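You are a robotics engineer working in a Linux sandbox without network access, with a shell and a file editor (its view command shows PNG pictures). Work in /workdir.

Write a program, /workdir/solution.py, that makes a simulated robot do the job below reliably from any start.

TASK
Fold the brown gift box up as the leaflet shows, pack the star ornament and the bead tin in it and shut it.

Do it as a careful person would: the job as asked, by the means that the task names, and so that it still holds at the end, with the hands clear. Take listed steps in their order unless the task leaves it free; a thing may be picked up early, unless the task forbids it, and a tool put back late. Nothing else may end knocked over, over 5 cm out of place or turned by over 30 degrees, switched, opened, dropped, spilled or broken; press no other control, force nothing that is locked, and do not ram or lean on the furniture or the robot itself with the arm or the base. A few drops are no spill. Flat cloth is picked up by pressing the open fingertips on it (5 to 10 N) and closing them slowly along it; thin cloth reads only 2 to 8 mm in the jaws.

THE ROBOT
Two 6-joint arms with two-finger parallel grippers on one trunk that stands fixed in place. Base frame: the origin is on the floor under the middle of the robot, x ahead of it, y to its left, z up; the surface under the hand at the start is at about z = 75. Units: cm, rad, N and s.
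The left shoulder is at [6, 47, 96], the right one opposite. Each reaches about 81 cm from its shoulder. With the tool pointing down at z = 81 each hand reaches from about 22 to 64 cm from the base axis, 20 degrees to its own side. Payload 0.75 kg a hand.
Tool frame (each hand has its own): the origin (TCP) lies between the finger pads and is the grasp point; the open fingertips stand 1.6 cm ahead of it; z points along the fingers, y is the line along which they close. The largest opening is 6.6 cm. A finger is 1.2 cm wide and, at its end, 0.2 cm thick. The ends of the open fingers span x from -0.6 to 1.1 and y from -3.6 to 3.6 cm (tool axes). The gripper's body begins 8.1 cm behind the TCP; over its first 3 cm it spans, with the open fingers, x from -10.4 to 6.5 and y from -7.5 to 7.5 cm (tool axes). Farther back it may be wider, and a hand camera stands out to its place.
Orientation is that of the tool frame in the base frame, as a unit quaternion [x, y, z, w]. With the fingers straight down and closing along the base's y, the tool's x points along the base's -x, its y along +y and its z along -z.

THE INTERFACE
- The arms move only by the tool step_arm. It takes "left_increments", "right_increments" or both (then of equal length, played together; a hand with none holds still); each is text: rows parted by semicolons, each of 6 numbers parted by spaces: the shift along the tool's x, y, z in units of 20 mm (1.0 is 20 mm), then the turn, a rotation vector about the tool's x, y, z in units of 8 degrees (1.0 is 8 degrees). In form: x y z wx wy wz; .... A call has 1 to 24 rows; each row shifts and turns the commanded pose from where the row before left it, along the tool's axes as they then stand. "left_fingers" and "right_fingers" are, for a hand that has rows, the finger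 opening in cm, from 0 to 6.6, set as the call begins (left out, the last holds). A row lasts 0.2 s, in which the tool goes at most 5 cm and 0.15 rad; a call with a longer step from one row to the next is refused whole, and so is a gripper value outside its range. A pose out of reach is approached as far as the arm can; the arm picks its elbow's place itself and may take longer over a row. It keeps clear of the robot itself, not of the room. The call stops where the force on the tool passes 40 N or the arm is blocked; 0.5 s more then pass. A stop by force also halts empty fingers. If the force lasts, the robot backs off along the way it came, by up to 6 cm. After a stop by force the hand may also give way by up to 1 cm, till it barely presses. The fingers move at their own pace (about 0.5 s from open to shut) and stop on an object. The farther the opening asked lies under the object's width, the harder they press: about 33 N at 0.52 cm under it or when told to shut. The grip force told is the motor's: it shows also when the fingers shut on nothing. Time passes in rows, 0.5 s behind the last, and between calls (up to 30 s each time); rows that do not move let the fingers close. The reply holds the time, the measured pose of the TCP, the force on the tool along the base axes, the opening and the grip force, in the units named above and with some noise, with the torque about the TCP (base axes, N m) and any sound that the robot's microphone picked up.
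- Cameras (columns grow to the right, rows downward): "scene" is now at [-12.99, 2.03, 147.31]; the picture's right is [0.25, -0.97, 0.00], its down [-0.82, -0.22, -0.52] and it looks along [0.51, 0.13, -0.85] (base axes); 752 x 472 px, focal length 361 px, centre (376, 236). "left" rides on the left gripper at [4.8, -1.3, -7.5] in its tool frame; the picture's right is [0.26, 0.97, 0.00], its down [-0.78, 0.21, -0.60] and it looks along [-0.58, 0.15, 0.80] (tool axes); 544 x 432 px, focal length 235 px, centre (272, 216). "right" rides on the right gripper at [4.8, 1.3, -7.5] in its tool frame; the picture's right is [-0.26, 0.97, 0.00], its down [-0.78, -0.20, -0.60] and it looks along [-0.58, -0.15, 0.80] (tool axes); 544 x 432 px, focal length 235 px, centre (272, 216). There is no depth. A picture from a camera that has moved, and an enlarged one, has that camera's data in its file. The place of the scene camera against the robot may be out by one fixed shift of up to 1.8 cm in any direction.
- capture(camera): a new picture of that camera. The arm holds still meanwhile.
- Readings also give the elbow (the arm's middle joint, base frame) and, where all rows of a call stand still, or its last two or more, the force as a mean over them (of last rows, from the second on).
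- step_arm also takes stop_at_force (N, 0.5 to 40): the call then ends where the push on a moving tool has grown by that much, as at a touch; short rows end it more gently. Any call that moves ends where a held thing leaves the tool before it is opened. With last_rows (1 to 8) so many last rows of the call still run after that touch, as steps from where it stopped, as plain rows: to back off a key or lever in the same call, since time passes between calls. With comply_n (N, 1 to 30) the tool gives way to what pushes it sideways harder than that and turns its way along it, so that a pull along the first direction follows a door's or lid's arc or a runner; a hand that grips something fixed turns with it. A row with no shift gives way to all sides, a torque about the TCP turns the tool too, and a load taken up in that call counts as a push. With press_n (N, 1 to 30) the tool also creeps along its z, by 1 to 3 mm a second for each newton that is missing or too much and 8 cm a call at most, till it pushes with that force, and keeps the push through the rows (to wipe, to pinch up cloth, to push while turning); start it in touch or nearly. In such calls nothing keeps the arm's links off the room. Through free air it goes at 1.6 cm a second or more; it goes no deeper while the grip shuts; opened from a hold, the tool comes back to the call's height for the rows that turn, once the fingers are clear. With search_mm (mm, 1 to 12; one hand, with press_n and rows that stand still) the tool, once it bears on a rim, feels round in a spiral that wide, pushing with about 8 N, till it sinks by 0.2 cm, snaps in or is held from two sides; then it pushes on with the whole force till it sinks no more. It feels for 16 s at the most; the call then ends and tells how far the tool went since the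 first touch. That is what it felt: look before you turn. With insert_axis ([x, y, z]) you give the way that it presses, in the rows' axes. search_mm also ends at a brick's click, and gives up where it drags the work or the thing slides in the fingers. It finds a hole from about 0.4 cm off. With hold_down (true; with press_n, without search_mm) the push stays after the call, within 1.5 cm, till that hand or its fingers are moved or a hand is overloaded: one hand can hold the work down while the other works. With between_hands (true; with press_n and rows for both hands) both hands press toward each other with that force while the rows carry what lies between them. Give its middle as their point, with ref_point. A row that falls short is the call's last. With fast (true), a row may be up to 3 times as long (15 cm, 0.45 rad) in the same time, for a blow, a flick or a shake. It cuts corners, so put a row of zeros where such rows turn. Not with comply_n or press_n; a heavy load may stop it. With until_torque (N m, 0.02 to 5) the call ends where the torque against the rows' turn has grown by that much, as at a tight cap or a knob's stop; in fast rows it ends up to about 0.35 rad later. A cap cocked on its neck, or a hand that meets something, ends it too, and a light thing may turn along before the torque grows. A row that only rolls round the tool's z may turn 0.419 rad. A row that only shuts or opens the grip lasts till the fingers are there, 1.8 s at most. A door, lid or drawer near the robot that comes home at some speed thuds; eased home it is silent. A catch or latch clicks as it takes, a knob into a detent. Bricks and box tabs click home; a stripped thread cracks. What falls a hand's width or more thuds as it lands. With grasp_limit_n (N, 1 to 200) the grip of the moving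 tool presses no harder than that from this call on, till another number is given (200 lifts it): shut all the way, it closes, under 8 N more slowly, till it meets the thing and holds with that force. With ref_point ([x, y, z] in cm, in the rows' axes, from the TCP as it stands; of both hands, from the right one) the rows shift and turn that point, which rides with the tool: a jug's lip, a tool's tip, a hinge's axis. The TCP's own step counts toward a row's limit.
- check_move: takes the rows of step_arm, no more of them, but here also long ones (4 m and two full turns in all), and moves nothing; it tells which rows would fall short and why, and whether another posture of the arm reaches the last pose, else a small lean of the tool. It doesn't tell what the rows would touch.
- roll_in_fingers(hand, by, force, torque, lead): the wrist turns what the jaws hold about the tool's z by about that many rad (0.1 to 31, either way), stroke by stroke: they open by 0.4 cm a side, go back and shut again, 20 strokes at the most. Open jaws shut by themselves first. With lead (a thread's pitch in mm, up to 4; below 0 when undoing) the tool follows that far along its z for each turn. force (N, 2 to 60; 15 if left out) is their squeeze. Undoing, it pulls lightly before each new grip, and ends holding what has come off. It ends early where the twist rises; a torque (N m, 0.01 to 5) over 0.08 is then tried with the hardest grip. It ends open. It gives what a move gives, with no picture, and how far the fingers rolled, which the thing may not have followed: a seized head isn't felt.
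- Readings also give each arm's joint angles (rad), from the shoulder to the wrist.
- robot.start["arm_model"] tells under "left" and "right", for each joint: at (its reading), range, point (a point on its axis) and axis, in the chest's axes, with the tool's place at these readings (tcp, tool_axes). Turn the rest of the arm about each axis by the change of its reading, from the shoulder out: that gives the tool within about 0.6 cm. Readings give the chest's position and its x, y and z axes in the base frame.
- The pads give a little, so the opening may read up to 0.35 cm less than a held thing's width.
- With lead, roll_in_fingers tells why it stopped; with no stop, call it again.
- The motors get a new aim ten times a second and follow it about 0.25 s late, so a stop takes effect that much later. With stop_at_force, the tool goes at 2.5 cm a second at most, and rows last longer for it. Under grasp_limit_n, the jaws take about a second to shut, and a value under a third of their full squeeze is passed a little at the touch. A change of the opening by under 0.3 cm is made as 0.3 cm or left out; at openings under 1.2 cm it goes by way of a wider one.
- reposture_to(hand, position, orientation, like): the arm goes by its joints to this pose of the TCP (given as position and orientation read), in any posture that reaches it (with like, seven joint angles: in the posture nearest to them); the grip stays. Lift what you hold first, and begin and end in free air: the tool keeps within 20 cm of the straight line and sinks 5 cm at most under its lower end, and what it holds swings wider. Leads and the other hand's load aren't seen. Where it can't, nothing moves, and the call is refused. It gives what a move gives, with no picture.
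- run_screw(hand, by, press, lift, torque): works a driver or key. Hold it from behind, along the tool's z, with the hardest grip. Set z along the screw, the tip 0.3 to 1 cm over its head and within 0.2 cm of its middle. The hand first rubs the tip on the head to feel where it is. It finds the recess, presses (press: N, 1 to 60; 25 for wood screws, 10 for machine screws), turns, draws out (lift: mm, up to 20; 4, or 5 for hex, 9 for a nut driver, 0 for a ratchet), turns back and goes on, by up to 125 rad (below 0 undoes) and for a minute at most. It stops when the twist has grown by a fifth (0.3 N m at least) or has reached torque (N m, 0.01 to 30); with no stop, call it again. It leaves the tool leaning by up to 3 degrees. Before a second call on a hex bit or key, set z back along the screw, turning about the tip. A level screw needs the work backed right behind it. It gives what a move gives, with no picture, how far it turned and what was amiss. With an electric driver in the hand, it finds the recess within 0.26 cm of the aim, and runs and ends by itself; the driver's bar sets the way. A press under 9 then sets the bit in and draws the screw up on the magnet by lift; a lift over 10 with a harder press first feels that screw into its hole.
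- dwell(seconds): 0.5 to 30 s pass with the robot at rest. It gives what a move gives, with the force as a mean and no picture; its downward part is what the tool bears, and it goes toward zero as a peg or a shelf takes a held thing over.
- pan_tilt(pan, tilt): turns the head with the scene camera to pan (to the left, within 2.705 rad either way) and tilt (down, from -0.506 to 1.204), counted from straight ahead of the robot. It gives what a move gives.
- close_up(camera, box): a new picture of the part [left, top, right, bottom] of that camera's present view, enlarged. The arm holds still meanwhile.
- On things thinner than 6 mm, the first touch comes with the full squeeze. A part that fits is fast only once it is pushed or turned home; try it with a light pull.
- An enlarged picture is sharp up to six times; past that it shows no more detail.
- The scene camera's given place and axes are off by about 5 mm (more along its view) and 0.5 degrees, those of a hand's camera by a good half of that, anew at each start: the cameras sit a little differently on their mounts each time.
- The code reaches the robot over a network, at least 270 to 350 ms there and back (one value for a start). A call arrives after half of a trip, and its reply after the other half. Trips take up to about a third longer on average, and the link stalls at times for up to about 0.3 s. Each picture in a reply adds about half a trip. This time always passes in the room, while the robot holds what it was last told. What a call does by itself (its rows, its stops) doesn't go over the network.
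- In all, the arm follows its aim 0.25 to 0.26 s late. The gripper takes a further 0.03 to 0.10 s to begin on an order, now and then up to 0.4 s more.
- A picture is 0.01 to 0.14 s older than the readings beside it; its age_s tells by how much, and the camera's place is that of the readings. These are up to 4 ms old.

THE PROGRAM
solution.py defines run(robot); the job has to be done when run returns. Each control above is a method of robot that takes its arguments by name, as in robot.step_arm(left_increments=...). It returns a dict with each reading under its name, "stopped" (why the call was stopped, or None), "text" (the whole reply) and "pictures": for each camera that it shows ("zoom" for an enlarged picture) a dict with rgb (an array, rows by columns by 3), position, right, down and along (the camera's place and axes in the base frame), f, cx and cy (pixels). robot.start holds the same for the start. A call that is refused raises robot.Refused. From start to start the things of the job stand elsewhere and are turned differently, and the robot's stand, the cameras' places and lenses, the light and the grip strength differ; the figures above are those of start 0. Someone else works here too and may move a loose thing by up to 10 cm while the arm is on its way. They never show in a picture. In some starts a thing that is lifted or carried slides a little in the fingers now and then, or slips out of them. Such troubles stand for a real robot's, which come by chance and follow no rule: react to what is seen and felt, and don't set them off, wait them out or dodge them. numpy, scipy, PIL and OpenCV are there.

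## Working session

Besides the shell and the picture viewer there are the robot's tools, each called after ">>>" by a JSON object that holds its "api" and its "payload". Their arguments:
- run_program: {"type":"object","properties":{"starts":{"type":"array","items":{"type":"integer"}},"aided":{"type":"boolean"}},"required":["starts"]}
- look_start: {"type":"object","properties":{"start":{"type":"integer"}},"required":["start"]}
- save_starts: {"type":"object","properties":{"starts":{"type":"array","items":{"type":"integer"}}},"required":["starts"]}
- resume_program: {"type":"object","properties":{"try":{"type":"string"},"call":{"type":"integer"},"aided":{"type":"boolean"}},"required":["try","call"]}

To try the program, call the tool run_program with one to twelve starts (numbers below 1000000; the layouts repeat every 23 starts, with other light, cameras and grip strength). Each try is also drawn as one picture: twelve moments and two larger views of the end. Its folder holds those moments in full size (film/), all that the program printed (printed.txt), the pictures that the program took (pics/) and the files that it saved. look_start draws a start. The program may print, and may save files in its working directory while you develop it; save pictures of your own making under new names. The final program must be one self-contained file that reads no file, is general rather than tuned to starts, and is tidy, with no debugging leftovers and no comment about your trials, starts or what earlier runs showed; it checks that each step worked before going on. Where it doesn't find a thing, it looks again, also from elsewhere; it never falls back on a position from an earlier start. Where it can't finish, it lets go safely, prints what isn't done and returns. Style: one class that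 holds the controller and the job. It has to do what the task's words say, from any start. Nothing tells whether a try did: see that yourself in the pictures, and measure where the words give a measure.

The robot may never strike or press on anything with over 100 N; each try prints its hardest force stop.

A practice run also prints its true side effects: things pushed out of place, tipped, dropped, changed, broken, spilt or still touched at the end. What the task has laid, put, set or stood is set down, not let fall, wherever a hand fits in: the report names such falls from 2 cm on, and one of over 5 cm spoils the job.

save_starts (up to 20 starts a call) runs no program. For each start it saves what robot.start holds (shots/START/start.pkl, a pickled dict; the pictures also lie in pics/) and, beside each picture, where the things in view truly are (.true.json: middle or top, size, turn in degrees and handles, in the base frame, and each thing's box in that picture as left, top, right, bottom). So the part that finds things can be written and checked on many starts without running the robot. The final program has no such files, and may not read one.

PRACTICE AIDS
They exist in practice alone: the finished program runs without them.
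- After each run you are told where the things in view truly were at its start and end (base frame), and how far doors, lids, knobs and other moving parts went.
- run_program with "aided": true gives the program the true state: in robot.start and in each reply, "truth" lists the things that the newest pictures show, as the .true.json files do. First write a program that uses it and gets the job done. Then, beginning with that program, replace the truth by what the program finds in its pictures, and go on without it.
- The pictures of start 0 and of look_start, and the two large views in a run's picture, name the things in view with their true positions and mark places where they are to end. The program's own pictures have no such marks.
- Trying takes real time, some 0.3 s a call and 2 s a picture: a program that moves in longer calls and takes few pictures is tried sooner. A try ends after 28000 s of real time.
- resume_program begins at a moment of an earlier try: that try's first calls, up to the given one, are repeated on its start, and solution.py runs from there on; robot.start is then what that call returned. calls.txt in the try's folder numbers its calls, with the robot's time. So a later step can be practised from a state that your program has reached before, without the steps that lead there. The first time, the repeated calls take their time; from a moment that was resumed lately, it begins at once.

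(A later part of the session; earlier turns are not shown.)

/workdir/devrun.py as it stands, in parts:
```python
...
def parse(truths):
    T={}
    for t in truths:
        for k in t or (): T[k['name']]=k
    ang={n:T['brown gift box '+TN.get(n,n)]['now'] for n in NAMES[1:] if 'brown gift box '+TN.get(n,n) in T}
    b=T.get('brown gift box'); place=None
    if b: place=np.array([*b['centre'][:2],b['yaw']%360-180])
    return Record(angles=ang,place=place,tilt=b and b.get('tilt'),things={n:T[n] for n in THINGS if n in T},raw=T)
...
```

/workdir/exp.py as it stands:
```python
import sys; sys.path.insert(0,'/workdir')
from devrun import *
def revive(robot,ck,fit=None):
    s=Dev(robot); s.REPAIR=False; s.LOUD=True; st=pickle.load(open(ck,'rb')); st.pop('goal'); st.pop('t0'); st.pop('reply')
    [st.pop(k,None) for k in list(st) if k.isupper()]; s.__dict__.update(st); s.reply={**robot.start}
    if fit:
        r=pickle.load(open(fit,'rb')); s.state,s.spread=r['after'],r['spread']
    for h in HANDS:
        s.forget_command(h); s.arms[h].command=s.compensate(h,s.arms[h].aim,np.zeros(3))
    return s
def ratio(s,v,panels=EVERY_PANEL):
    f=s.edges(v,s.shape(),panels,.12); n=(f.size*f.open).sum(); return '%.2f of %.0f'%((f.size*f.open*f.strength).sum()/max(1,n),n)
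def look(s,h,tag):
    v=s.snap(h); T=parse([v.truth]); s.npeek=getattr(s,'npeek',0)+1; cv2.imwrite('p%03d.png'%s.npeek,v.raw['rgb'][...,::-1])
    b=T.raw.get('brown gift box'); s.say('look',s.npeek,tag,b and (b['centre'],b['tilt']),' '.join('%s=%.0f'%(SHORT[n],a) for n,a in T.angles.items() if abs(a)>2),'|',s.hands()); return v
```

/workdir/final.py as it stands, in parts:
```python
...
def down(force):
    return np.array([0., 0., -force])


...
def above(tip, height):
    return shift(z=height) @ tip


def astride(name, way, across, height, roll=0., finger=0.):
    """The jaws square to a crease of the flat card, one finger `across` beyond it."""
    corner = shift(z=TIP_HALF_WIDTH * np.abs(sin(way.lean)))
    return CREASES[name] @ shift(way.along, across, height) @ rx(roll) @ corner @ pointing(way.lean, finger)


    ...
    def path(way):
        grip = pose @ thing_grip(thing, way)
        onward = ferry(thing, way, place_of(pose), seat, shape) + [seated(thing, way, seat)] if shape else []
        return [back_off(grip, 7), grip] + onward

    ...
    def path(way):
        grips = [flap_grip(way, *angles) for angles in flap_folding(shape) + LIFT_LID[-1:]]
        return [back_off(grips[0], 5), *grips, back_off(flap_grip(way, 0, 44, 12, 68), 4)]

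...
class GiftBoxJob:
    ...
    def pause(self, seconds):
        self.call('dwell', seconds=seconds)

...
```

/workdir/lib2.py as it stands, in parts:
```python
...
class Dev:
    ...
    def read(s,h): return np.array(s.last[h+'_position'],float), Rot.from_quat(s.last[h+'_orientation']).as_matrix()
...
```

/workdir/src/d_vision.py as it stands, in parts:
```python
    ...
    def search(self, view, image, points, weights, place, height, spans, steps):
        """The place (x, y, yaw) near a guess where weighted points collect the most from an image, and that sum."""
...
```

```bash
cd /workdir; cat src/b_stages.py
```

```text
# ---------------------------------------------------------------------------- the things to pack

BOARD_HEIGHT, THING_HEIGHT = .6, 1.7


def ring(radius, count, phase=0., height=THING_HEIGHT):
    angles = phase + np.arange(count) * 360 / count
    return np.stack([radius * cos(angles), radius * sin(angles), np.full(count, height)], -1)


def marks(on, off):
    """Points that show a thing's colour and points that do not, with their weights."""
    on, off = np.vstack(on), np.vstack(off)
    return np.vstack([on, off]), np.r_[np.full(len(on), 1 / len(on)), np.full(len(off), -1 / len(off))]


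# A point of the star lies on its x axis, and the jaws take it by two notches, `middle` from its centre.
# The tin has one look with its label up and one with it down. `seat` is a thing's place in the box.
THINGS = {
    'star ornament': Record(
        colour='silver', twist=36, turns=np.arange(0, 360, 72), middle=-.8, width=(2.7, 5.2), seat=(-3.3, -.2),
        looks=[marks([ring(2.4, 5), ring(1.9, 5, -9), ring(1.9, 5, 9), ring(1.2, 5, 36), ring(.6, 5)],
                     [ring(1.9, 5, 36), ring(2.4, 5, -16), ring(2.4, 5, 16), ring(3.2, 10), ring(2.7, 5, 36)])]),
    'bead tin': Record(
        colour='red', twist=0, turns=np.arange(0, 180, 20), middle=0., width=(4.1, 5.2), seat=(3.3, -.2),
        looks=[marks([ring(1.85, 16), ring(2.2, 16, 11)], [ring(1.3, 16), ring(2.7, 16, 11)]),
               marks([ring(.9, 12), ring(2.2, 16), ring(2.2, 16, 11, .2)], [ring(2.9, 16, 0, .85), ring(3.4, 16, 11, .85)])]),
}

# ---------------------------------------------------------------------------- the hands' paths
#
# A path function gives tip frames. Its `way` holds the free choices (where along an edge, how far to
# lean), as single numbers when the path is run and as arrays when the planner weighs all of them.

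CREASES = {'right side': rz(90) @ shift(y=7.65), 'left side': rz(-90) @ shift(y=7.65), 'inner': shift(y=13.5)}
LENGTHS = {'right side': 5.12, 'left side': 5.12, 'inner': 5.32}
ROLLED, COVER, BACK_EARS = ('front', 'top', 'inner'), ('back', 'lid', 'flap'), ('right back ear', 'left back ear')
EAR_BEND, WING_BEND, SIDE_BEND = 148, 158, 141
CURL = [(0, 8, 37), (0, 14, 46), (0, 18, 58), (0, 19, 72), (0, 19, 87)]
RAISE = [(12, 15, 79), (24, 15, 67), (36, 15, 55), (48, 15, 43)]
# The front, top and inner angles, the tool's lean, the jaws' opening, the push inward and downward.
ROLL = [(50, 3, 52, 45, 5.6, 0, 0), (68, 12, 52, 42, 5.2, 2, 0), (82, 16, 58, 34, 4.6, 2, 1), (86, 20, 70, 24, 4.4, 1, 2),
        (88, 20, 86, 15, 4., 1, 2), (88, 20, 103, 9, 3.2, 0, 3), (88, 22, 119, 4, 2.4, 0, 3),
        (89, 28, 128, 0, 1.8, 0, 2), (90, 40, 126, 0, 1.3, 0, 2), (90, 55, 125, 0, .9, 0, 0)]
# The tilt of the whole box, then the back, lid and flap angles.
TILT = 25
ERECT = [(0, back, 8, -7) for back in np.linspace(45, 91, 24)]
CREASE_LID = [(0, 85, 22, 0), (0, 72, 45, 0), (0, 66, 55, 0), (0, 52, 28, 0)]
FOLD_FLAP = [(0, 41, 11, 30), (0, 39, 8, 60), (0, 36, 3, 90), (0, 33, 0, 120)]
LIFT_LID = [(0, 40, 4, 95), (0, 52, 8, 75), (0, 66, 10, 66)]
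# The back and lid angles, how far up the lid the finger bears, the hand's slope and its push.
SWING = [(62, 12, 8.5, 23, 1.5), (68, 18, 4.6, 24, 2), (80, 18, 3.8, 24, 3), (90, 18, 3.8, 24, 4), (91, 28, 3.8, 23, 6),
         (91, 40, 3.8, 30, 6), (91, 50, 3.7, 35, 5), (91, 60, 3.7, 40, 5)]
SWING_JAWS, TUCK_JAWS, TUCK_BEND, TUCK_SLOPE = 5.4, 3.4, 102, 50


def down(force):
    return np.array([0., 0., -force])


def face(angle):
    """The normal of a panel that has risen by this much from the front of the box; negative angles are for its back."""
    return np.array([0., -sin(angle), cos(angle)])


def pointing(lean, finger=0.):
    """Fingers down, the hand leaning toward x; the origin is at the finger that stands at y = `finger`."""
    return ry(lean) @ DOWN @ shift(y=-finger)


def back_off(tip, distance):
    return tip @ shift(z=-distance)


def above(tip, height):
    return shift(z=height) @ tip


def astride(name, way, across, height, roll=0., finger=0.):
    """The jaws square to a crease of the flat card, one finger `across` beyond it."""
    corner = shift(z=TIP_HALF_WIDTH * np.abs(sin(way.lean)))
    return CREASES[name] @ shift(way.along, across, height) @ rx(roll) @ corner @ pointing(way.lean, finger)


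def clasp(name, shape, along, out, lean, skew=0.):
    """The jaws on both faces of a panel."""
    return panel_frame(name, shape) @ shift(along, out) @ rx(skew - 90) @ pointing(lean)


def side_grip(name, way, angle, out=3.):
    return clasp(name, {name: angle}, way.along, out, way.lean, min(0, 133 - angle))


def ear_grip(name, way, angle, side=86.):
    """The jaws come down on an ear as if its side stood nearly upright, which it then will."""
    ear = PANELS[name]
    tip, upright = (clasp(name, {name: angle, ear.parent: slope}, 2.9 * ear.end, 3.4, ear.end * (90 + way.lean))
                    for slope in (side, max(side, 86)))
    return shift(*(tip - upright)[..., :3, 3].T) @ upright


def inner_grip(way, angles):
    shape = dict(zip(ROLLED, angles))
    return clasp('inner', shape, way.along, 3.2, way.lean, max(0, 45 - sum(angles)))


def front_push(way, angle, out=4.4):
    return panel_frame('front', {'front': angle}) @ shift(way.along, out, -.25) @ rx(-angle - 45) @ pointing(way.lean)


def rolling(way, front, top, inner, lean, opening, *_):
    """The inner finger on the inner wall, the outer one in front of the front wall."""
    contact = panel_frame('inner', dict(front=front, top=top, inner=inner)) @ shift(way.along, 3.2, -CARD / 2)
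    return contact @ rx(-front - top - inner - lean) @ pointing(way.lean, -opening / 2)


def over_ears(way, shape):
    """The open jaws on the sloping corners of both back ears."""
    corners = []
    for side in ('left', 'right'):
        name = f'{side} back ear'
        slope = np.linspace((3.9 * PANELS[name].end, 5.7, 0), (4.9 * PANELS[name].end, 3.78, 0), 40)
        slope = apply(panel_frame(name, shape), slope)
        corners.append(slope[np.abs(np.abs(slope[:, 0]) - 3.4).argmin()])
    return shift(*np.mean(corners, 0)) @ rx(way.lean) @ rz(90) @ DOWN


def finger_on(way):
    """Shut fingers on a spot of the flat card, the hand leaning toward a heading and spun about its axis."""
    return shift(way.x, way.y, CARD) @ rz(way.heading) @ ry(way.lean) @ rz(way.spin - way.heading) @ DOWN


def front_grip(way, height=2.):
    return back_off(shift(way.along, 7.82, 2) @ pointing(way.lean), height - 2)


def tilted(tilt):
    """The box tipped up on its front edge."""
    return shift(y=8.3) @ rx(-tilt) @ shift(y=-8.3)


def lowering(back=0., lid=0., flap=0.):
    """The box sinks back from its tilt while the flap stays up, which begins to raise the back wall."""
    tilt = max(0, TILT - back - .8 * lid)
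    return [(tilt * (1 - k), back - 2 + (47 - back) * k, lid + (8 - lid) * min(1, 3 * k), flap - (7 + flap) * min(1, 4 * k))
            for k in np.linspace(0, 1, 24)]


def flap_grip(way, tilt, back, lid, flap):
    return tilted(tilt) @ clasp('flap', dict(back=back, lid=lid, flap=flap), way.along, 1.8, way.lean)


def flap_folding(shape):
    """The angles by which the flap is folded in from where it stands, while the lid is drawn open."""
    ahead = [angles for angles in FOLD_FLAP if angles[3] > min(shape['flap'], 90) + 8]
    return [*np.linspace((0, *(shape[name] for name in COVER)), ahead[0], 1 + int((shape['back'] + shape['lid']) / 30 + 1)), *ahead[1:]]


def wing_grip(name, way, shape, angle):
    end = PANELS[name].end
    return clasp(name, {**shape, name: angle}, 11.5 * end, 3.25, end * (90 - way.lean))


def thing_grip(thing, way):
    """In the frame of the thing."""
    reach = (.6 - TIP_HALF_WIDTH * np.abs(sin(way.lean))) / cos(way.lean)
    return rz(way.turn) @ shift(thing.middle, 0, .95) @ pointing(way.lean) @ shift(z=reach)


def seated(thing, way, seat, height=0.):
    return shift(*seat, CARD + height) @ rz(way.heading - way.turn) @ thing_grip(thing, way)


def ferry(thing, way, place, seat, shape):
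    """From over a thing's place to over its seat, keeping low till the box is near."""
    parts = np.linspace(0, 1, int(np.linalg.norm(seat - place[:2]) / 2) + 2)
    spots, rim = place[:2] + parts[:, None] * (seat - place[:2]), rim_points(shape)
    in_the_way = (cdist(spots, rim[:, :2]) < 5.5) & (np.abs(place[:2]).max() > 6)
    heights = np.maximum.accumulate((in_the_way * (rim[:, 2] + 1.5)).max(1, initial=3.5))
    swing = (way.heading - way.turn - place[2] + 180) % 360 - 180
    return [shift(*spot, height) @ rz(place[2] + part * swing) @ thing_grip(thing, way)
            for part, spot, height in zip(parts, spots, heights)]


def top_press(way):
    return shift(way.along, 7.53, 5.6) @ ry(way.lean) @ rz(way.spin) @ DOWN


def front_press(way):
    return shift(way.along, 7.6, 5.55) @ rz(way.heading) @ rx(-50) @ DOWN


def lid_push(way, back, lid, out, slope, *_, gap=0.):
    """The upper finger on the lid, the lower one behind the back wall."""
    contact = panel_frame('lid', dict(back=back, lid=lid)) @ shift(0, out, -CARD / 2 - gap)
    return shift(*contact[:3, 3]) @ rx(90 - slope) @ pointing(way.lean, SWING_JAWS / 2)


def tucking(way, name, lid, flap, out, slope=TUCK_SLOPE, gap=0.):
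    """The lower finger on the flap, or the upper one on the lid."""
    contact = panel_frame(name, dict(back=90, lid=lid, flap=flap)) @ shift(0, out, -CARD / 2 - gap)
    finger = TUCK_JAWS / 2 if name == 'flap' else -TUCK_JAWS / 2
    return shift(*contact[:3, 3]) @ rx(slope - 90) @ pointing(way.lean, finger)


def tuck_force(lid, flap, out, rest):
    """The push that bends the flap from its rest; it aims at the lid's hinge, so that the lid stays."""
    frame = panel_frame('flap', dict(back=90, lid=lid, flap=flap))
    aim = unit(panel_frame('lid', dict(back=90))[:3, 3] - apply(frame, [(0, out, 0)])[0])
    return aim * .42 * max(0, flap - rest) / out / (aim @ frame[:3, 2])


# ---------------------------------------------------------------------------- the stages of the job


def task(path, cost, shape=None, touched=(), opening=1., slack=.5, room=.9, **choices):
    """One hand's part in a stage: the tool frames of every way to do it, and what each costs by itself.

    The hand should keep `room` from a box of this `shape`, and `slack` of its reach in reserve.
    """
    choices['flip'] = (0, 180)
    values = grid(*choices.values())
    ways = Record(**dict(zip(choices, values.T)))
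    tools = np.stack([tip @ rz(ways.flip) @ TIP_TO_TOOL for tip in path(ways)], 1)
    costs = cost(ways) + shortfall((apply(tools, BODY[:, :3])[..., 2] - BODY[:, 3]).min((1, 2)) - .5, 2.5)
    if shape is not None:
        balls = hand_balls(opening)[:-2]
        gap = clearance(apply(tools, balls[:, :3]), balls[:, 3], panel_blocks(shape, but=touched)).min(-1)
        costs += 3 * np.maximum(0, room - gap) + 10 * (gap < room - 1.2)
    return Record(names=list(choices), values=values, tools=tools, costs=costs, opening=opening, slack=slack)


def way_of(task, lead, option):
    return Record(hand=HANDS[lead], index=(lead, option), **dict(zip(task.names, task.values[option])))


def plain(way):
    return np.abs(way.lean) / 25 + np.abs(getattr(way, 'along', 0)) / 12


def leans(limit, step=10):
    return np.arange(-limit, limit + 1, step)


def pressing(shape, xs, ys):
    return task(lambda way: [back_off(finger_on(way), 3), finger_on(way)],
                lambda way: (way.lean / 35) ** 2 + np.abs(way.x) / 30, shape, ('base',), 0, 1, 1.6,
                x=xs, y=ys, lean=(4, 20, 34, 46), heading=range(0, 360, 45), spin=(0, 45, 90, 135))


def pressing_top(along):
    return task(lambda way: [above(top_press(way), 3), top_press(way)], lambda way: (way.lean / 24) ** 2 + np.abs(way.along) / 30,
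                opening=0, slack=2.5, along=along, lean=leans(36, 12), spin=(45, 90, 135))


def holding_front(tilt=0):
    return task(lambda way: [front_grip(way, 6.5), front_grip(way), tilted(tilt) @ front_grip(way)], plain,
                along=(-4, 0, 4), lean=leans(40))


def carrying(name, angle):
    return task(lambda way: [back_off(side_grip(name, way, angle), 4.6), side_grip(name, way, angle)], plain,
                along=(-3, 0, 3), lean=leans(40, 20))


def fetching(thing, pose, seat=None, shape=None):
    """Take a thing that lies at a pose in the box frame and, if a seat is given, set it down there."""
    def path(way):
        grip = pose @ thing_grip(thing, way)
        onward = ferry(thing, way, place_of(pose), seat, shape) + [seated(thing, way, seat)] if shape else []
        return [back_off(grip, 7), grip] + onward

    return task(path, plain, shape, ('base',), 5.8, room=1.5, turn=thing.turns, lean=leans(30), heading=range(0, 360, 30))


def ear_task(name, shape):
    return task(lambda way: [back_off(ear_grip(name, way, shape.get(name, 0), 78), 4.6)]
                + [ear_grip(name, way, angle) for angle in np.linspace(shape.get(name, 0), EAR_BEND, 7)]
                + [back_off(ear_grip(name, way, 86), 4)], plain, lean=leans(24, 6))


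def wing_task(name, shape):
    return task(lambda way: [back_off(wing_grip(name, way, shape, shape.get(name, 0)), 4)]
                + [wing_grip(name, way, shape, angle) for angle in np.linspace(shape.get(name, 0), WING_BEND, 7)]
                + [back_off(wing_grip(name, way, shape, 90), 4)], lambda way: np.abs(way.lean - 24) / 12,
                shape, (name, 'flap', 'lid'), lean=(14, 19, 24, 30, 36))


def flap_task(shape):
    def path(way):
        grips = [flap_grip(way, *angles) for angles in flap_folding(shape) + LIFT_LID[-1:]]
        return [back_off(grips[0], 5), *grips, back_off(flap_grip(way, 0, 44, 12, 68), 4)]

    return task(path, plain, {**shape, 'back': 35, 'lid': 5}, ('flap',), .3, along=(-4, -2, 0, 2, 4), lean=leans(40, 8))


def pinch_task(name, along, lean):
    return task(lambda way: [astride(name, way, 2, 5)] + [astride(name, way, -.5, .3, roll, -2.8) for roll in (-8, 20, 40)],
                lambda way: (way.lean / 16) ** 2 + np.abs(way.along) / 12, opening=6, slack=1.2, along=along, lean=lean)


def job_stages():
    """The stages in their order, each with the shape that the box then has and the tasks of the hands.

    One hand leads with the first task. The other does the second meanwhile, and a third once the first has ended.
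    A spare stage is only done if something has gone amiss.
    """
    stages, shape = {}, {}

    def add(key, *tasks, then=None, spare=False):
        stages[key] = Record(shape=dict(shape), tasks=list(tasks), spare=spare, failures=[])
        shape.update(then or {})

    for name in ('right side', 'left side'):
        choices = dict(along=(-6, -3, 0, 3, 6), lean=leans(30, 7.5))
        add(('pinch', name), pinch_task(name, **choices), then={name: 80})
        add(('bend', name), task(lambda way: [back_off(side_grip(name, way, 72), 4.6)]
                                 + [side_grip(name, way, angle, 2.5) for angle in np.linspace(72, SIDE_BEND, 5)], plain, **choices))
    for name in BACK_EARS:
        add(('ear', name), ear_task(name, shape), pressing(shape, (-3, 3), (5, 11, 17)), then={name: 85})
    add(('pinch', 'inner'), pinch_task('inner', (-1.2, 0, 1.2), leans(30, 7.5)), then=dict(top=3, inner=30))
    for name in ('right front ear', 'left front ear'):
        add(('ear', name), ear_task(name, shape), pressing(shape, (-3, 3), (-22, -15, -2, 11)), then={name: 85})
    choices = dict(along=(-1, 0, 1), lean=leans(40, 8))
    add(('curl',), task(lambda way: [back_off(inner_grip(way, CURL[0]), 4.4)] + [inner_grip(way, k) for k in CURL[:3]], plain, **choices),
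        then=dict(top=18, inner=58))
    add(('raise',), task(lambda way: [inner_grip(way, k) for k in (CURL[2], CURL[-1], RAISE[1], RAISE[-1])], plain, **choices),
        pressing(shape, (-3, 0, 3), (-3.5, -1)), then=dict(front=26, top=3, inner=52))
    add(('push',), task(lambda way: [front_push(way, 15, 8)] + [front_push(way, angle) for angle in (15, 50, 86)], plain,
                        along=(-4, 0, 4), lean=leans(40)),
        pressing(shape, (-3, 0, 3), (-3.5, -1)), then=dict(front=49))
    for name in BACK_EARS:
        add(('ear meanwhile', name), ear_task(name, shape), pressing(shape, (-3, 0, 3), (0, 2.5)), spare=True)
    add(('roll',), task(lambda way: [shift(y=2.5) @ rolling(way, *ROLL[0])] + [rolling(way, *k) for k in ROLL[1::2]]
                        + [above(rolling(way, *ROLL[-1]), -1)], plain,
                        {**shape, 'right side': 90, 'left side': 90}, (*ROLLED, 'right front ear', 'left front ear'), 3,
                        along=(-5, -2.5, 0, 2.5, 5), lean=leans(40)),
        task(lambda way: [above(over_ears(way, shape), 3), over_ears(way, shape)], plain, opening=WIDE, slack=1.5,
             lean=(-10, 0, 10, 20, 30)),
        pressing_top((-6, -4, 4, 6)),
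        then={'front': 90, 'top': 90, 'inner': 90, 'right side': 90, 'left side': 90})
    add(('press',), pressing_top((-3, 0, 3)), spare=True)
    for name in BACK_EARS:
        add(('ear again', name), ear_task(name, shape), holding_front(), spare=True)
    add(('back',), task(lambda way: [back_off(flap_grip(way, *lowering()[0]), 7)]
                        + [flap_grip(way, *k) for k in lowering()[::7] + ERECT[11::12] + CREASE_LID[1:]], plain,
                        along=(-3, 0, 3), lean=leans(40)),
        holding_front(TILT), then=dict(back=40, lid=10))
    for name in ('right wing', 'left wing'):
        add(('wing', name), wing_task(name, shape), holding_front(), then={name: 90})
    add(('flap',), flap_task({**shape, 'flap': -9}), holding_front(), then=dict(back=39, lid=13, flap=65))
    for name, thing in THINGS.items():
        add(('seat', name), task(lambda way: [seated(thing, way, thing.seat, height) for height in (0, 6.5)], plain, shape,
                                 ('base',), 5.8, room=1.5, turn=(0,), lean=leans(30), heading=range(0, 360, 30)))
    add(('shut',), task(lambda way: [back_off(lid_push(way, 37, 13, 11.5, 18, gap=1.2), 2.5)] + [lid_push(way, *k) for k in SWING[1::2]], plain,
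                        opening=SWING_JAWS, lean=leans(40)),
        task(lambda way: [top_press(way), front_press(way), shift(0, 4, 7) @ front_press(way)],
             lambda way: np.abs(way.heading) / 25, opening=0, along=(0,), lean=(0,), heading=leans(30, 15), spin=(-60, 60)),
        task(lambda way: [back_off(tucking(way, 'flap', 50, 65, 2.3), 3), tucking(way, 'flap', 50, TUCK_BEND, 2.3),
                          tucking(way, 'flap', 80, TUCK_BEND, 2.5), tucking(way, 'lid', 81, 0, 12.9, 75),
                          tucking(way, 'lid', 90, 0, 12.7, 90)], plain, opening=TUCK_JAWS, lean=leans(30)))
    return stages
```

```bash
cd /workdir; cat tools/lg.sh; W=230 tools/lg.sh 083_start131 "BEGIN shut" | head -60
```

```text
#!/bin/bash
# lg.sh run from-regex [to-regex] : compact log
awk -v a="$2" -v b="${3:-NEVER}" '$0~a{p=1} p&&$0~b{exit} p' /workdir/runs/$1/log.txt | grep -v GOAL | sed -e 's/  */ /g' -e 's/\[ /[/g' -e 's/ \]/]/g' | cut -c1-${W:-170}
[771 1742s] BEGIN shut [42.5 -2.5 0.3] cost 0.2 ['right 0 0', 'left 0 0 0 -60 0', 'left 0 0']
[771 1742s] bear left 0.0 0.0 0.0 -60.0 0.0
[774 1748s] fit 86 ls 0s true [42.4 -2.6 0.] perr [0.1 0.2 0.4] | Rb=87(+6)
[776 1751s] move l op 0.00/18 r0.4 tip [0.27 7.62 6.29] miss [0.3 0.3 -0.1] F [-4 4 0]
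[777 1752s] move l op 0.00/18 r-0.3 tip [-0.13 7.4 6.43] miss [-0.1 0.1 0.] F [5 -6 -1]
[778 1754s] move l op 0.00/17 r0.2 tip [-0.2 7.56 5.33] miss [-0.2 0.2 -0.3] F [3 -3 30]
[780 1759s] move l op 0.00/18 r-0.3 tip [-0.15 7.28 6.94] miss [-0.2 -0.1 -0.2] F [0 0 -2]
[782 1764s] move l op 0.00/18 r-50.0 tip [-0.18 7.58 6.06] miss [-0.2 -0. -0.3] F [0 0 1]
[783 1765s] move l op 0.00/17 r-50.4 tip [0.21 7.3 7.06] miss [0.2 -0.3 0.7] F [1 -1 -2]
[784 1766s] move l op 0.00/18 r-50.0 tip [-0.21 7.6 6.01] miss [-0.2 0. -0.3] F [1 -2 0]
[785 1768s] move l op 0.00/18 r-49.9 tip [-0.28 7.57 5.4] miss [-0.3 -0. -0.1] F [-2 1 17]
[787 1773s] fit 87 r 0s true [42.4 -2.5 0.] perr [0.1 0.2 0.6] | 
[789 1776s] move l op 0.00/19 r-49.8 tip [-0.31 7.45 5.34] miss [-0.3 -0.1 -0.2] F [-1 0 16] r op 5.40/0 r72.8 tip [-0.03 -21.85 8.05] miss [-0. -0.1 -0.2] F [3 1 -3]
[790 1777s] move l op 0.00/20 r-49.8 tip [-0.31 7.45 5.34] miss [-0.3 -0.1 -0.2] F [-1 -1 15] r op 5.40/0 r72.9 tip [-0.01 -21.66 8.28] miss [-0. 0.1 0.1] F [0 -1 -2]
[791 1778s] move l op 0.00/19 r-49.8 tip [-0.31 7.45 5.34] miss [-0.3 -0.1 -0.2] F [-1 0 15] r op 5.40/0 r73.0 tip [0.01 -21.14 8.7] miss [0. 0. -0.1] F [3 -1 -3]
[792 1782s] move l op 0.00/19 r-49.8 tip [-0.31 7.44 5.34] miss [-0.3 -0.1 -0.2] F [0 0 15] r op 5.38/0 r67.1 tip [0.21 -13.96 10.48] miss [0.2 0.1 0.2] F [1 0 -2]
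[793 1784s] move l op 0.00/19 r-49.8 tip [-0.31 7.44 5.34] miss [-0.3 -0.1 -0.2] F [-1 1 16] r op 5.38/0 r66.1 tip [-0.11 -11.49 7.08] miss [-0.1 0.1 0.1] F [-2 -2 2]
[794 1785s] move l op 0.00/19 r-49.8 tip [-0.31 7.44 5.34] miss [-0.3 -0.1 -0.2] F [-1 -1 16] r op 5.38/0 r65.7 tip [-0.16 -9.47 6.47] miss [-0.2 0.3 -0.] F [-3 -3 3]
[795 1787s] move l op 0.00/18 r-49.8 tip [-0.31 7.43 5.34] miss [-0.3 -0.1 -0.2] F [-1 0 16] r op 5.38/0 r65.8 tip [0.05 -8.2 6.31] miss [0. 0. -0.1] F [-2 -5 3]
[796 1788s] move l op 0.00/19 r-49.8 tip [-0.31 7.43 5.33] miss [-0.3 -0.1 -0.2] F [0 0 16] r op 5.40/0 r66.5 tip [0.09 -7.48 5.87] miss [0.1 -0.1 -0.3] F [-2 -4 3]
[797 1789s] move l op 0.00/19 r-49.8 tip [-0.31 7.43 5.33] miss [-0.3 -0.1 -0.2] F [-1 1 16] r op 5.40/0 r59.4 tip [0.09 -7.16 5.64] miss [0.1 -0.1 -0.2] F [1 -3 -1]
[798 1790s] move l op 0.00/19 r-49.8 tip [-0.31 7.43 5.33] miss [-0.3 -0.1 -0.2] F [-1 0 15] r op 5.42/0 r54.8 tip [0.11 -6.92 5.29] miss [0.1 -0.1 -0.2] F [-1 -2 0]
[799 1791s] move l op 0.00/19 r-49.8 tip [-0.31 7.43 5.33] miss [-0.3 -0.1 -0.2] F [-1 1 16] r op 5.43/1 r49.8 tip [0.11 -6.75 4.96] miss [0.1 -0.1 -0.2] F [-1 -1 1]
[800 1792s] move l op 0.00/19 r-49.8 tip [-0.31 7.43 5.33] miss [-0.3 -0.1 -0.2] F [0 -1 16] r op 5.43/1 r49.5 tip [0.1 -6.75 4.93] miss [0.1 -0.1 -0.2] F [2 1 3]
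[801 1794s] move l op 0.00/20 r-50.1 tip [0.25 11.42 8.7] miss [0.3 0.1 0.2] F [2 -1 -3] r op 5.38/0 r49.4 tip [0.02 -6.87 4.82] miss [0. -0.2 -0.3] F [1 0 0]
[804 1798s] fit 88 ls 2s true [42.2 3.4 0.] perr [0.3 -5.4 -0.2] TILT40 | back=80(+10) lid=36(-35) flap=69(+3) Rf=90(+6) Rb=89(+4)
[805 1805s] move r op 5.40/0 r73.0 tip [-0.01 -21.47 8.32] miss [-0. 0.1 -0.] F [1 0 2]
[805 1805s] TROUBLE shut the lid the lid has not followed @ ['shut', 'tuck_flap']
[816 1822s] fit 89 s 3s true [26. 47.4 0.] perr [20. -38.4 -5.5] TILT79 | front=90(+5) back=33(+50) lid=23(+72) flap=69(-13) Rb=85(+7)
[816 1822s] fit 90 s 11s true [26. 47.4 0.] perr [21.9 -38.5 -5.8] TILT79 | front=90(+6) top=76(+14) inner=103(-12) back=33(+66) lid=23(+67) flap=69(-19) Rs=90(-34) Rb=85(+8) Rw=92(+0) Ls=89(+21) Lb=84(+6) Lw=88(+4)
[816 1822s] END real 1513
```

```bash
cd /workdir; cat tools/reg.py | head -40; ls runs | tail -30; sed -n 1,60p src/a_geometry.py
```

```text
"""How well are the hand views registered? Multi-start with a loosened arm."""
import sys; sys.path.insert(0,'/workdir/tools')
from vis import *
from multiprocessing import Pool
ALL=np.ones(len(NAMES),bool)
def support(v):
    f=J.edges(v,J.shape(),ALL,.12); return (f.size*f.open*(f.strength-.3)).sum(),(f.size*f.open).sum()
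def one(path):
    cv2.setNumThreads(1)
    r,views,T=load(path); out=[]
    for v in views:
        if v.camera=='scene': continue
        J.state=r['after'].copy(); s0,n=support(v); e=ERRORS[v.camera]; tip0=(inverse(J.box())@J.tool(v.camera,v.joints)@inverse(TIP_TO_TOOL))[:3,3]
        best=(s0,np.zeros(3)); cam=J.camera_pose(v)
        for d in [(0,0),(.8,0),(-.8,0),(0,.8),(0,-.8)]:
            J.state=r['after'].copy(); J.state[e][:3]+=cam[:3,:2]@d
            J.spread=np.diag(np.r_[.01,.01,.01,[1.]*14,[1e-4]*30]**2); J.doubt(e,(.7,)*3+(.004,)*9)
            J.fit([v],ALL,(.5,.35,.25,.18,.14)); s,_=support(v)
            if s>best[0]: best=s,(inverse(J.box())@J.tool(v.camera,v.joints)@inverse(TIP_TO_TOOL))[:3,3]-tip0
        out.append((path,v.camera,r['step'],r['released'],s0,best[0],n,best[1]))
    return out
if __name__=='__main__':
    paths=sorted(p for a in sys.argv[1:] for p in glob.glob('/workdir/runs/%s*/fit*.pkl'%a))
    res=[x for o in Pool(os.cpu_count()).map(one,paths,8) for x in o]
    pickle.dump(res,open('/tmp/reg.pkl','wb')); print(len(res))
    for p,c,st,rel,s0,s1,n,d in res:
        if np.linalg.norm(d)>.4 and s1>s0+3: print(p[14:],c[0],st,rel,'%.0f->%.0f of %.0f'%(s0,s1,n),d)
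079_start83
079_start84
079_start85
080_start85
081_start85
082_start100
082_start103
082_start104
082_start109
082_start111
082_start112
082_start113
082_start114
082_start94
082_start95
082_start96
082_start97
083_start100
083_start101
083_start109
083_start110
083_start111
083_start114
083_start115
083_start116
083_start129
083_start130
083_start131
083_start97
084_start111
"""Fold the gift box, pack the star ornament and the bead tin in it, and shut it.

Lengths are in cm, forces in N, joint angles in rad, all other angles in degrees.
Poses are 4x4 matrices. The box frame lies on the mat under the middle of the base,
its y toward the front wall. A tip frame lies between the ends of the fingers and has
the tool's axes, give or take a half turn. All paths are tip frames in the box frame.
"""
import re
from functools import partial
from types import SimpleNamespace as Record

import cv2
import numpy as np
from scipy.spatial.distance import cdist
from scipy.spatial.transform import Rotation

# ---------------------------------------------------------------------------- poses and margins

BARRED = 20  # the cost of what cannot be done


def shift(x=0., y=0., z=0.):
    offset = np.stack(np.broadcast_arrays(x, y, z), -1)
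    pose = np.tile(np.eye(4), offset.shape[:-1] + (1, 1))
    pose[..., :3, 3] = offset
    return pose


def sin(degrees):
    return np.sin(np.radians(degrees))


def cos(degrees):
    return np.cos(np.radians(degrees))


def turn(axis, degrees):
    i, j = (axis + 1) % 3, (axis + 2) % 3
    pose = np.tile(np.eye(4), np.shape(degrees) + (1, 1))
    pose[..., i, i] = pose[..., j, j] = cos(degrees)
    pose[..., j, i], pose[..., i, j] = sin(degrees), -sin(degrees)
    return pose


def rx(degrees):
    return turn(0, degrees)


def ry(degrees):
    return turn(1, degrees)


def rz(degrees):
    return turn(2, degrees)


def twist(offset, rotation_vector):
    pose = shift(*offset)
    pose[:3, :3] = Rotation.from_rotvec(rotation_vector).as_matrix()
    return pose
```

```bash
cd /workdir; cat > tools/presser.py <<'E'
import re,glob,sys
for p in sorted(q for a in sys.argv[1:] for q in glob.glob('/workdir/runs/%s*/log.txt'%a)):
    L=open(p).read().split('\n'); 
    for i,l in enumerate(L):
        if 'BEGIN shut' in l:
            rows=[]
            for m in L[i+1:i+60]:
                if 'BEGIN' in m: break
                k=re.search(r'move ([lr]) op 0\.\d+/\d+ r(-?[\d.]+) tip \[([^\]]*)\] miss \[([^\]]*)\] F \[([^\]]*)\]',m)
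                if k: rows.append((float(k[2]),[float(x) for x in k[3].split()],[int(x) for x in k[5].split()]))
            top=[r for r in rows if r[2][2]>22]; on=[r for r in rows if abs(r[0])>35 and r[2][2]>6 and r[1][2]<6]
            if on: print(p[14:-8],'top z',top and top[0][1],'| first',on[0][1],on[0][2],'last',on[-1][1],on[-1][2])
E
python tools/presser.py 079 082 083
```

```text
079_start69 top z [-0.14, 7.43, 5.27] | first [-0.11, 7.77, 5.38] [0, -2, 14] last [-0.02, 7.7, 5.38] [0, 0, 15]
079_start70 top z [-0.03, 7.23, 5.31] | first [-0.07, 7.81, 5.46] [0, 1, 16] last [0.03, 7.7, 5.45] [0, -1, 15]
079_start72 top z [-0.08, 7.54, 5.41] | first [-0.02, 7.7, 5.49] [1, 0, 16] last [-0.08, 7.6, 5.49] [0, 1, 18]
079_start75 top z [0.02, 7.29, 5.35] | first [-0.2, 7.68, 5.35] [-2, -1, 15] last [-0.14, 7.65, 5.33] [-2, -1, 15]
079_start76 top z [0.15, 7.45, 5.44] | first [0.02, 7.7, 5.46] [1, -3, 14] last [0.06, 7.68, 5.45] [1, -2, 15]
079_start79 top z [0.14, 7.42, 5.49] | first [-0.02, 7.64, 5.46] [-1, 0, 15] last [0.08, 7.57, 5.47] [0, -1, 14]
079_start82 top z [0.31, 7.47, 5.31] | first [-0.15, 7.79, 5.42] [1, -2, 15] last [-0.35, 7.7, 5.43] [0, 0, 16]
079_start83 top z [-0.04, 7.49, 5.44] | first [-0.02, 7.72, 5.55] [1, -2, 14] last [0.01, 7.62, 5.55] [0, 0, 15]
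079_start84 top z [-0.04, 7.37, 5.34] | first [0.02, 7.75, 5.48] [3, -4, 13] last [0.05, 7.73, 5.43] [3, -3, 16]
079_start85 top z [0.22, 7.72, 5.32] | first [-0.07, 7.65, 5.37] [2, -1, 15] last [-0.03, 7.51, 5.36] [1, -2, 14]
079_start85 top z [0.02, 7.55, 5.18] | first [-0.02, 7.79, 5.23] [2, 0, 14] last [0.88, 9.5, 4.99] [0, 5, 17]
079_start85 top z [-0.14, 7.55, 5.15] | first [-0.07, 7.73, 5.17] [0, 0, 14] last [-0.15, 7.77, 5.16] [1, 0, 14]
079_start85 top z [-0.03, 7.5, 5.22] | first [0.09, 7.78, 5.29] [2, -1, 13] last [0.7, 8.3, 5.25] [-1, 5, 15]
079_start85 top z [-0.18, 7.39, 5.21] | first [-0.1, 7.82, 5.28] [0, -1, 14] last [-0.17, 7.81, 5.27] [-2, 0, 15]
082_start103 top z [0.11, 7.32, 5.37] | first [0.09, 7.59, 5.48] [2, -3, 14] last [0.07, 7.61, 5.49] [2, -3, 14]
082_start104 top z [0.12, 7.37, 5.42] | first [-0.04, 7.7, 5.53] [2, -1, 12] last [-0.06, 7.5, 5.52] [1, 0, 14]
082_start109 top z [-0.07, 7.6, 5.35] | first [-0.13, 7.82, 5.39] [1, 0, 14] last [0.0, 7.72, 5.39] [1, 0, 16]
082_start112 top z [0.05, 7.27, 5.39] | first [-0.11, 7.67, 5.42] [2, -3, 10] last [0.04, 7.64, 5.41] [0, 0, 12]
082_start113 top z [0.07, 7.26, 5.4] | first [0.09, 7.54, 5.34] [1, -3, 13] last [0.1, 7.33, 5.28] [1, -2, 12]
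082_start94 top z [-0.19, 7.4, 5.41] | first [0.02, 7.87, 5.4] [0, -1, 14] last [0.07, 7.81, 5.39] [0, 0, 16]
082_start95 top z [0.0, 7.38, 5.47] | first [0.09, 7.65, 5.59] [2, -4, 12] last [0.17, 7.56, 5.57] [2, -3, 14]
082_start96 top z [0.19, 7.36, 5.38] | first [0.04, 7.75, 5.44] [1, -3, 12] last [0.07, 7.73, 5.43] [1, -2, 14]
083_start100 top z [0.08, 7.4, 5.44] | first [-0.04, 7.79, 5.52] [0, -2, 15] last [-0.05, 7.77, 5.52] [-1, 1, 16]
083_start101 top z [0.09, 7.49, 5.38] | first [0.03, 7.8, 5.44] [1, -1, 13] last [0.01, 7.75, 5.44] [0, 1, 14]
083_start109 top z [0.1, 7.38, 5.4] | first [0.09, 7.74, 5.47] [-1, 1, 15] last [0.18, 7.68, 5.47] [-2, 1, 14]
083_start110 top z [0.13, 7.39, 5.35] | first [-0.09, 7.79, 5.37] [-1, 1, 15] last [-0.02, 7.71, 5.37] [1, 1, 14]
083_start114 top z [-0.12, 7.36, 5.44] | first [-0.1, 7.78, 5.49] [-1, 1, 14] last [0.06, 7.76, 5.49] [-1, 1, 14]
083_start115 top z [0.01, 7.43, 5.42] | first [-0.06, 7.69, 5.52] [0, -1, 14] last [-0.02, 7.68, 5.51] [-1, 0, 16]
083_start116 top z [-0.09, 7.35, 5.23] | first [-0.02, 7.79, 5.27] [1, -3, 14] last [0.04, 7.7, 5.26] [1, -1, 14]
083_start129 top z [-0.01, 7.38, 5.42] | first [0.08, 7.72, 5.52] [3, -3, 13] last [0.01, 7.61, 5.52] [0, -1, 15]
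083_start130 top z [0.06, 7.43, 5.41] | first [-0.02, 7.69, 5.57] [1, -3, 14] last [0.01, 7.6, 5.56] [0, -2, 14]
083_start131 top z [-0.2, 7.56, 5.33] | first [-0.28, 7.57, 5.4] [-2, 1, 17] last [-0.31, 7.43, 5.33] [0, -1, 16]
083_start97 top z [-0.16, 7.33, 5.34] | first [-0.0, 7.64, 5.44] [1, -2, 13] last [0.05, 7.68, 5.43] [0, -2, 14]
```

```bash
cd /workdir; cut -c1-220 runs/084_start111/log.txt; W=200 tools/lg.sh 083_start111 "BEGIN pinch" | sed -n 14,36p; ls runs/084_start111
```

```text
[31 127s] look 1 start ([44.0, 3.5, 84.3], 40) back=-3 Rs=24 | l op 6.59/0 r0.2 tip [-10.56   5.95   4.21] miss [0. 0. 0.] F [ 2 -5 -2]
[33 130s]   move l op 6.59/0 r-0.7 tip [-10.22   5.98   1.22] miss [ 0.2 -0.   0.6] F [0 0 2]
[34 130s] look 2 down ([44.6, 3.7, 81.0], 36) Rs=24 | l op 6.59/0 r-0.7 tip [-10.22   5.98   1.22] miss [ 0.2 -0.   0.6] F [0 0 2]
[35 133s]   move l op 3.82/0 r-0.5 tip [-7.64  6.03  1.22] miss [0.1 0.  0.8] F [-2  4  1]
[36 133s] look 3 narrow ([45.3, 3.9, 81.0], 37) Rs=25 | l op 3.82/0 r-0.5 tip [-7.64  6.03  1.22] miss [0.1 0.  0.8] F [-2  4  1]
[37 135s]   move l op 1.13/0 r-10.1 tip [-7.96  6.66  0.57] miss [-0.2  0.7  0.1] F [ 1 -2  4]
[38 135s] look 4 lever -10 ([45.8, 4.4, 75.5], 2) Rs=12 | l op 1.13/0 r-10.1 tip [-7.96  6.66  0.57] miss [-0.2  0.7  0.1] F [ 1 -2  4]
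[39 137s]   move l op 1.09/0 r-19.7 tip [-8.19  6.63  0.4 ] miss [-0.4  0.6 -0.2] F [ 1 -4  2]
[40 137s] look 5 lever -20 ([45.6, 4.4, 76.9], 13) back=3 Rs=12 | l op 1.09/0 r-19.7 tip [-8.19  6.63  0.4 ] miss [-0.4  0.6 -0.2] F [ 1 -4  2]
[41 138s]   move l op 1.09/0 r-29.6 tip [-8.29  6.64  0.43] miss [-0.4  0.6 -0.2] F [-1  0 10]
[42 138s] look 6 lever -30 ([45.6, 4.4, 76.7], 12) back=3 Rs=12 | l op 1.09/0 r-29.6 tip [-8.29  6.64  0.43] miss [-0.4  0.6 -0.2] F [-1  0 10]
[43 140s]   move l op 1.13/0 r-30.6 tip [-8.03  6.4   3.02] miss [-0.2  0.4  0.4] F [ 1 -1 -3]
[44 140s] look 7 up ([45.8, 4.4, 75.2], 0) Rs=19 | l op 1.13/0 r-30.6 tip [-8.03  6.4   3.02] miss [-0.2  0.4  0.4] F [ 1 -1 -3]
[45 142s]   move l op 1.13/0 r-30.7 tip [-7.99  6.16  5.35] miss [-0.1  0.2  0.7] F [ 0 -1 -3]
[46 142s] look 8 up ([45.8, 4.4, 75.2], 0) Rs=19 | l op 1.13/0 r-30.7 tip [-7.99  6.16  5.35] miss [-0.1  0.2  0.7] F [ 0 -1 -3]
[35 109s] move l op 6.47/0 r-7.1 tip [-10.31 6.14 0.29] miss [0. 0.1 -0.2] F [2 -4 18]
[36 112s] move l op 6.55/0 r1.3 tip [-10.21 6.08 0.18] miss [0.1 0.1 -0.1] F [0 -2 17]
[37 113s] move l op 6.59/0 r-0.4 tip [-10.22 6.09 0.1] miss [0.1 0.1 -0.] F [2 -5 15]
[38 115s] move l op 5.69/10 r-0.8 tip [-9.92 6.14 0.06] miss [-0. 0.1 -0.] F [-1 0 22]
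[39 120s] move l op 4.88/12 r42.6 tip [-9.49 6.21 1.61] miss [-0.3 0.2 -0.6] F [-5 8 25]
[41 125s] move l op 4.88/0 r43.2 tip [-9.4 6.03 3.06] miss [-0.2 0. -0.4] F [4 -5 -2]
[53 142s] END real 450
calls.txt
film
film.png
log.txt
p001.png
p002.png
p003.png
p004.png
p005.png
p006.png
p007.png
p008.png
pics
printed.txt
solution.py
```

```bash
cd /workdir; cat > solution.py <<'E'
import sys; sys.path.insert(0,'/workdir')
from exp import *
def run(robot):
    s=revive(robot,'/workdir/runs/083_start111/ck30.pkl','/workdir/runs/083_start111/fit006.pkl')
    h='left'; s.arms[h].flip=180; s.engaged=[h]; way=Record(hand=h,along=6,lean=7.5,flip=180); name='right side'
    def pivot(height,roll,opening,across=-.5): return astride(name,way,across,height,roll,-opening/2)
    def stuck(tag):
        v=look(s,h,tag); b=parse([v.truth]).raw.get('brown gift box'); return b is None or b['tilt']>5,b
    def free():
        s.go(h,pivot(1.,0,6.6),pace=1)
        s.go(h,*[pivot(.6,0,o) for o in (6.6,5,3.5,2,1.2)],jaws=1.2,pace=1,wait=4,grasp_limit_n=200); look(s,h,'narrow')
        s.go(h,pivot(2,0,1.2),jaws=3,pace=1)
        s.go(h,pivot(4.5,0,6.6),jaws=6.6); return stuck('up')
    k,b=free()
    if k: k,b=free()
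    if k: return
    for trial,(force,across) in enumerate(((30,-.8),(35,-1.5),(35,-.6),(38,-2.5))):
        s.state[PLACE]=[*b['centre'][:2],b['yaw']%360-180]
        try:
            s.go(h,pivot(3,43,4.9,across),jaws=4.9)
            s.go(h,pivot(.15,43,4.9,across),(pivot(.15,43,4.9,across),down(force)),pace=1); s.pause(2)
            s.go(h,(pivot(.15,30,4.9,across),down(force)),(pivot(.15,50,4.9,across),down(force)),pace=1)
        except RuntimeError as e: print(e)
        s.go(h,above(s.tip(h),1.3),pace=.7); s.go(h,above(s.tip(h),.5),pivot(4.5,0,6.6),jaws=6.6)
        k,b=stuck('trial %d'%trial)
        if k:
            k,b=free()
            if k: return
E
```

```text
(no output)
```

>>> {"api": "resume_program", "payload": {"try": "083_start111", "call": 42, "aided": true}}

```text
start 111: the program ran to its end; ended at 143 s after 12 calls; force stops 0; side effects: gift box is still touched; gift box right side is still touched; picture: runs/085_start111/film.png
truly, at the start (base frame, cm): brown gift box middle [45.6, 3.5, 75.1], turned -168.0 degrees; star ornament middle [39.9, 29.6, 76.4], turned -85.0 degrees; brown gift box inside top [45.6, 3.3, 75.3], turned -168.0 degrees; bead tin middle [49.1, 28.8, 76.4], turned -95.0 degrees; brown gift box right side middle [35.6, 1.3, 75.1], turned to -0.0 degrees (shut 90.0, open 0.0); brown gift box right back ear middle [37.9, -9.1, 75.1], turned to 0.0 degrees (shut 90.0, open 0.0); brown gift box right front ear middle [33.3, 11.8, 75.1], turned to -0.0 degrees (shut 90.0, open 0.0); brown gift box back wall middle [47.9, -7.0, 75.1], turned to -0.0 degrees (shut 90.0, open 0.0); brown gift box front wall middle [43.3, 14.0, 75.1], turned to -0.0 degrees (shut 90.0, open 0.0); ornament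 board middle [44.6, 29.2, 75.3], turned -95.0 degrees; brown gift box inner wall middle [42.1, 19.6, 75.1], turned to 0.0 degrees (shut 90.0, open 0.0); brown gift box right lid wing middle [41.2, -19.2, 75.1], turned to 0.0 degrees (shut 90.0, open 0.0); brown gift box wall top middle [42.7, 16.8, 75.1], turned to -0.0 degrees (shut 90.0, open 0.0); folded yellow t-shirt middle [40.0, 46.5, 78.1], turned -89.0 degrees; brown gift box left side middle [55.6, 5.7, 75.1], turned to -0.0 degrees (shut 90.0, open 0.0); brown gift box lid middle [50.1, -17.0, 75.1], turned to 0.0 degrees (shut 90.0, open 0.0)
truly, at the end (base frame, cm): brown gift box middle [43.9, 3.7, 85.3], turned -165.0 degrees; star ornament middle [39.9, 29.6, 76.4], turned -85.0 degrees; brown gift box inside top [43.8, 3.5, 85.5], turned -165.0 degrees; bead tin middle [49.1, 28.8, 76.4], turned -95.0 degrees; brown gift box right front ear middle [33.4, 12.1, 79.3], turned to 1.3 degrees (shut 90.0, open 0.0); brown gift box right side middle [35.9, 1.6, 79.5], turned to 24.8 degrees (shut 90.0, open 0.0); brown gift box front wall middle [41.3, 14.1, 85.1], turned to 0.4 degrees (shut 90.0, open 0.0); brown gift box wall top middle [40.6, 16.9, 85.0], turned to 0.1 degrees (shut 90.0, open 0.0); brown gift box inner wall middle [40.0, 19.7, 84.9], turned to 0.0 degrees (shut 90.0, open 0.0); brown gift box right back ear middle [38.4, -8.8, 79.8], turned to -0.0 degrees (shut 90.0, open 0.0); brown gift box back wall middle [46.5, -6.7, 85.5], turned to -3.2 degrees (shut 90.0, open 0.0); brown gift box left front ear middle [48.7, 16.1, 91.8], turned to 0.6 degrees (shut 90.0, open 0.0); brown gift box left side middle [51.2, 5.6, 92.1], turned to 0.0 degrees (shut 90.0, open 0.0); brown gift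 box left back ear middle [53.7, -4.7, 92.4], turned to 0.2 degrees (shut 90.0, open 0.0); ornament board middle [44.6, 29.2, 75.3], turned -95.0 degrees; brown gift box right lid wing middle [42.8, -18.6, 79.1], turned to 0.5 degrees (shut 90.0, open 0.0)
truly, parts that move: brown gift box right side turns from 90 (shut) to 0 (open) degrees: -0 at the start, -0 to 25.1 on the way, 24.8 at the end; brown gift box right back ear turns from 90 (shut) to 0 (open) degrees: 0 at the start, 0 to 0 on the way, -0 at the end; brown gift box right front ear turns from 90 (shut) to 0 (open) degrees: -0 at the start, -0 to 1.4 on the way, 1.3 at the end; brown gift box back wall turns from 90 (shut) to 0 (open) degrees: -0 at the start, -3.2 to 1.4 on the way, -3.2 at the end; brown gift box front wall turns from 90 (shut) to 0 (open) degrees: -0 at the start, -0 to 0.5 on the way, 0.4 at the end; brown gift box inner wall turns from 90 (shut) to 0 (open) degrees: 0 at the start, 0 to 0 on the way, 0 at the end; brown gift box right lid wing turns from 90 (shut) to 0 (open) degrees: 0 at the start, 0 to 0.5 on the way, 0.5 at the end; brown gift box wall top turns from 90 (shut) to 0 (open) degrees: -0 at the start, -0 to 0.1 on the way, 0.1 at the end
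[33 132s] look 1 narrow ([44.2, 3.5, 81.4], 38) Rs=25 | l op 1.21/0 r-0.6 tip [-7.78  5.92  1.35] miss [-0.  -0.1  0.7] F [-2  3  1]
[36 135s] look 2 up ([43.8, 3.7, 85.4], 41) back=-3 Rs=25 | l op 6.59/0 r-0.5 tip [-10.58   6.06   5.09] miss [-0.1  0.1  0.5] F [ 3 -3 -2]
[39 140s] look 3 narrow ([44.2, 3.6, 81.5], 39) Rs=25 | l op 1.17/0 r-0.7 tip [-7.71  5.99  1.37] miss [ 0.  -0.   0.7] F [-2  2  1]
[42 143s] look 4 up ([43.8, 3.7, 85.3], 42) back=-3 Rs=25 | l op 6.55/0 r-0.9 tip [-10.47   6.05   5.05] miss [-0.   0.1  0.5] F [ 1 -4 -3]
```

```bash
cd /workdir; python - <<'E'
s=open('solution.py').read()
a=s.index('    def free():'); b=s.index('    k,b=free()')
s=s[:a]+'''    def free():
        s.go(h,pivot(1.3,3,6.6),pace=1); s.go(h,(pivot(.1,3,6.6),down(6)),(pivot(.1,3,6.6),down(12)),pace=.5,wait=2); look(s,h,'pressed')
        s.go(h,pivot(4.5,0,6.6),pace=1); return stuck('up')
'''+s[b:]
s=s.replace("    h='left';","    s.arms['left'].bias[:]=0; h='left';")
open('solution.py','w').write(s)
E
```

```text
(no output)
```

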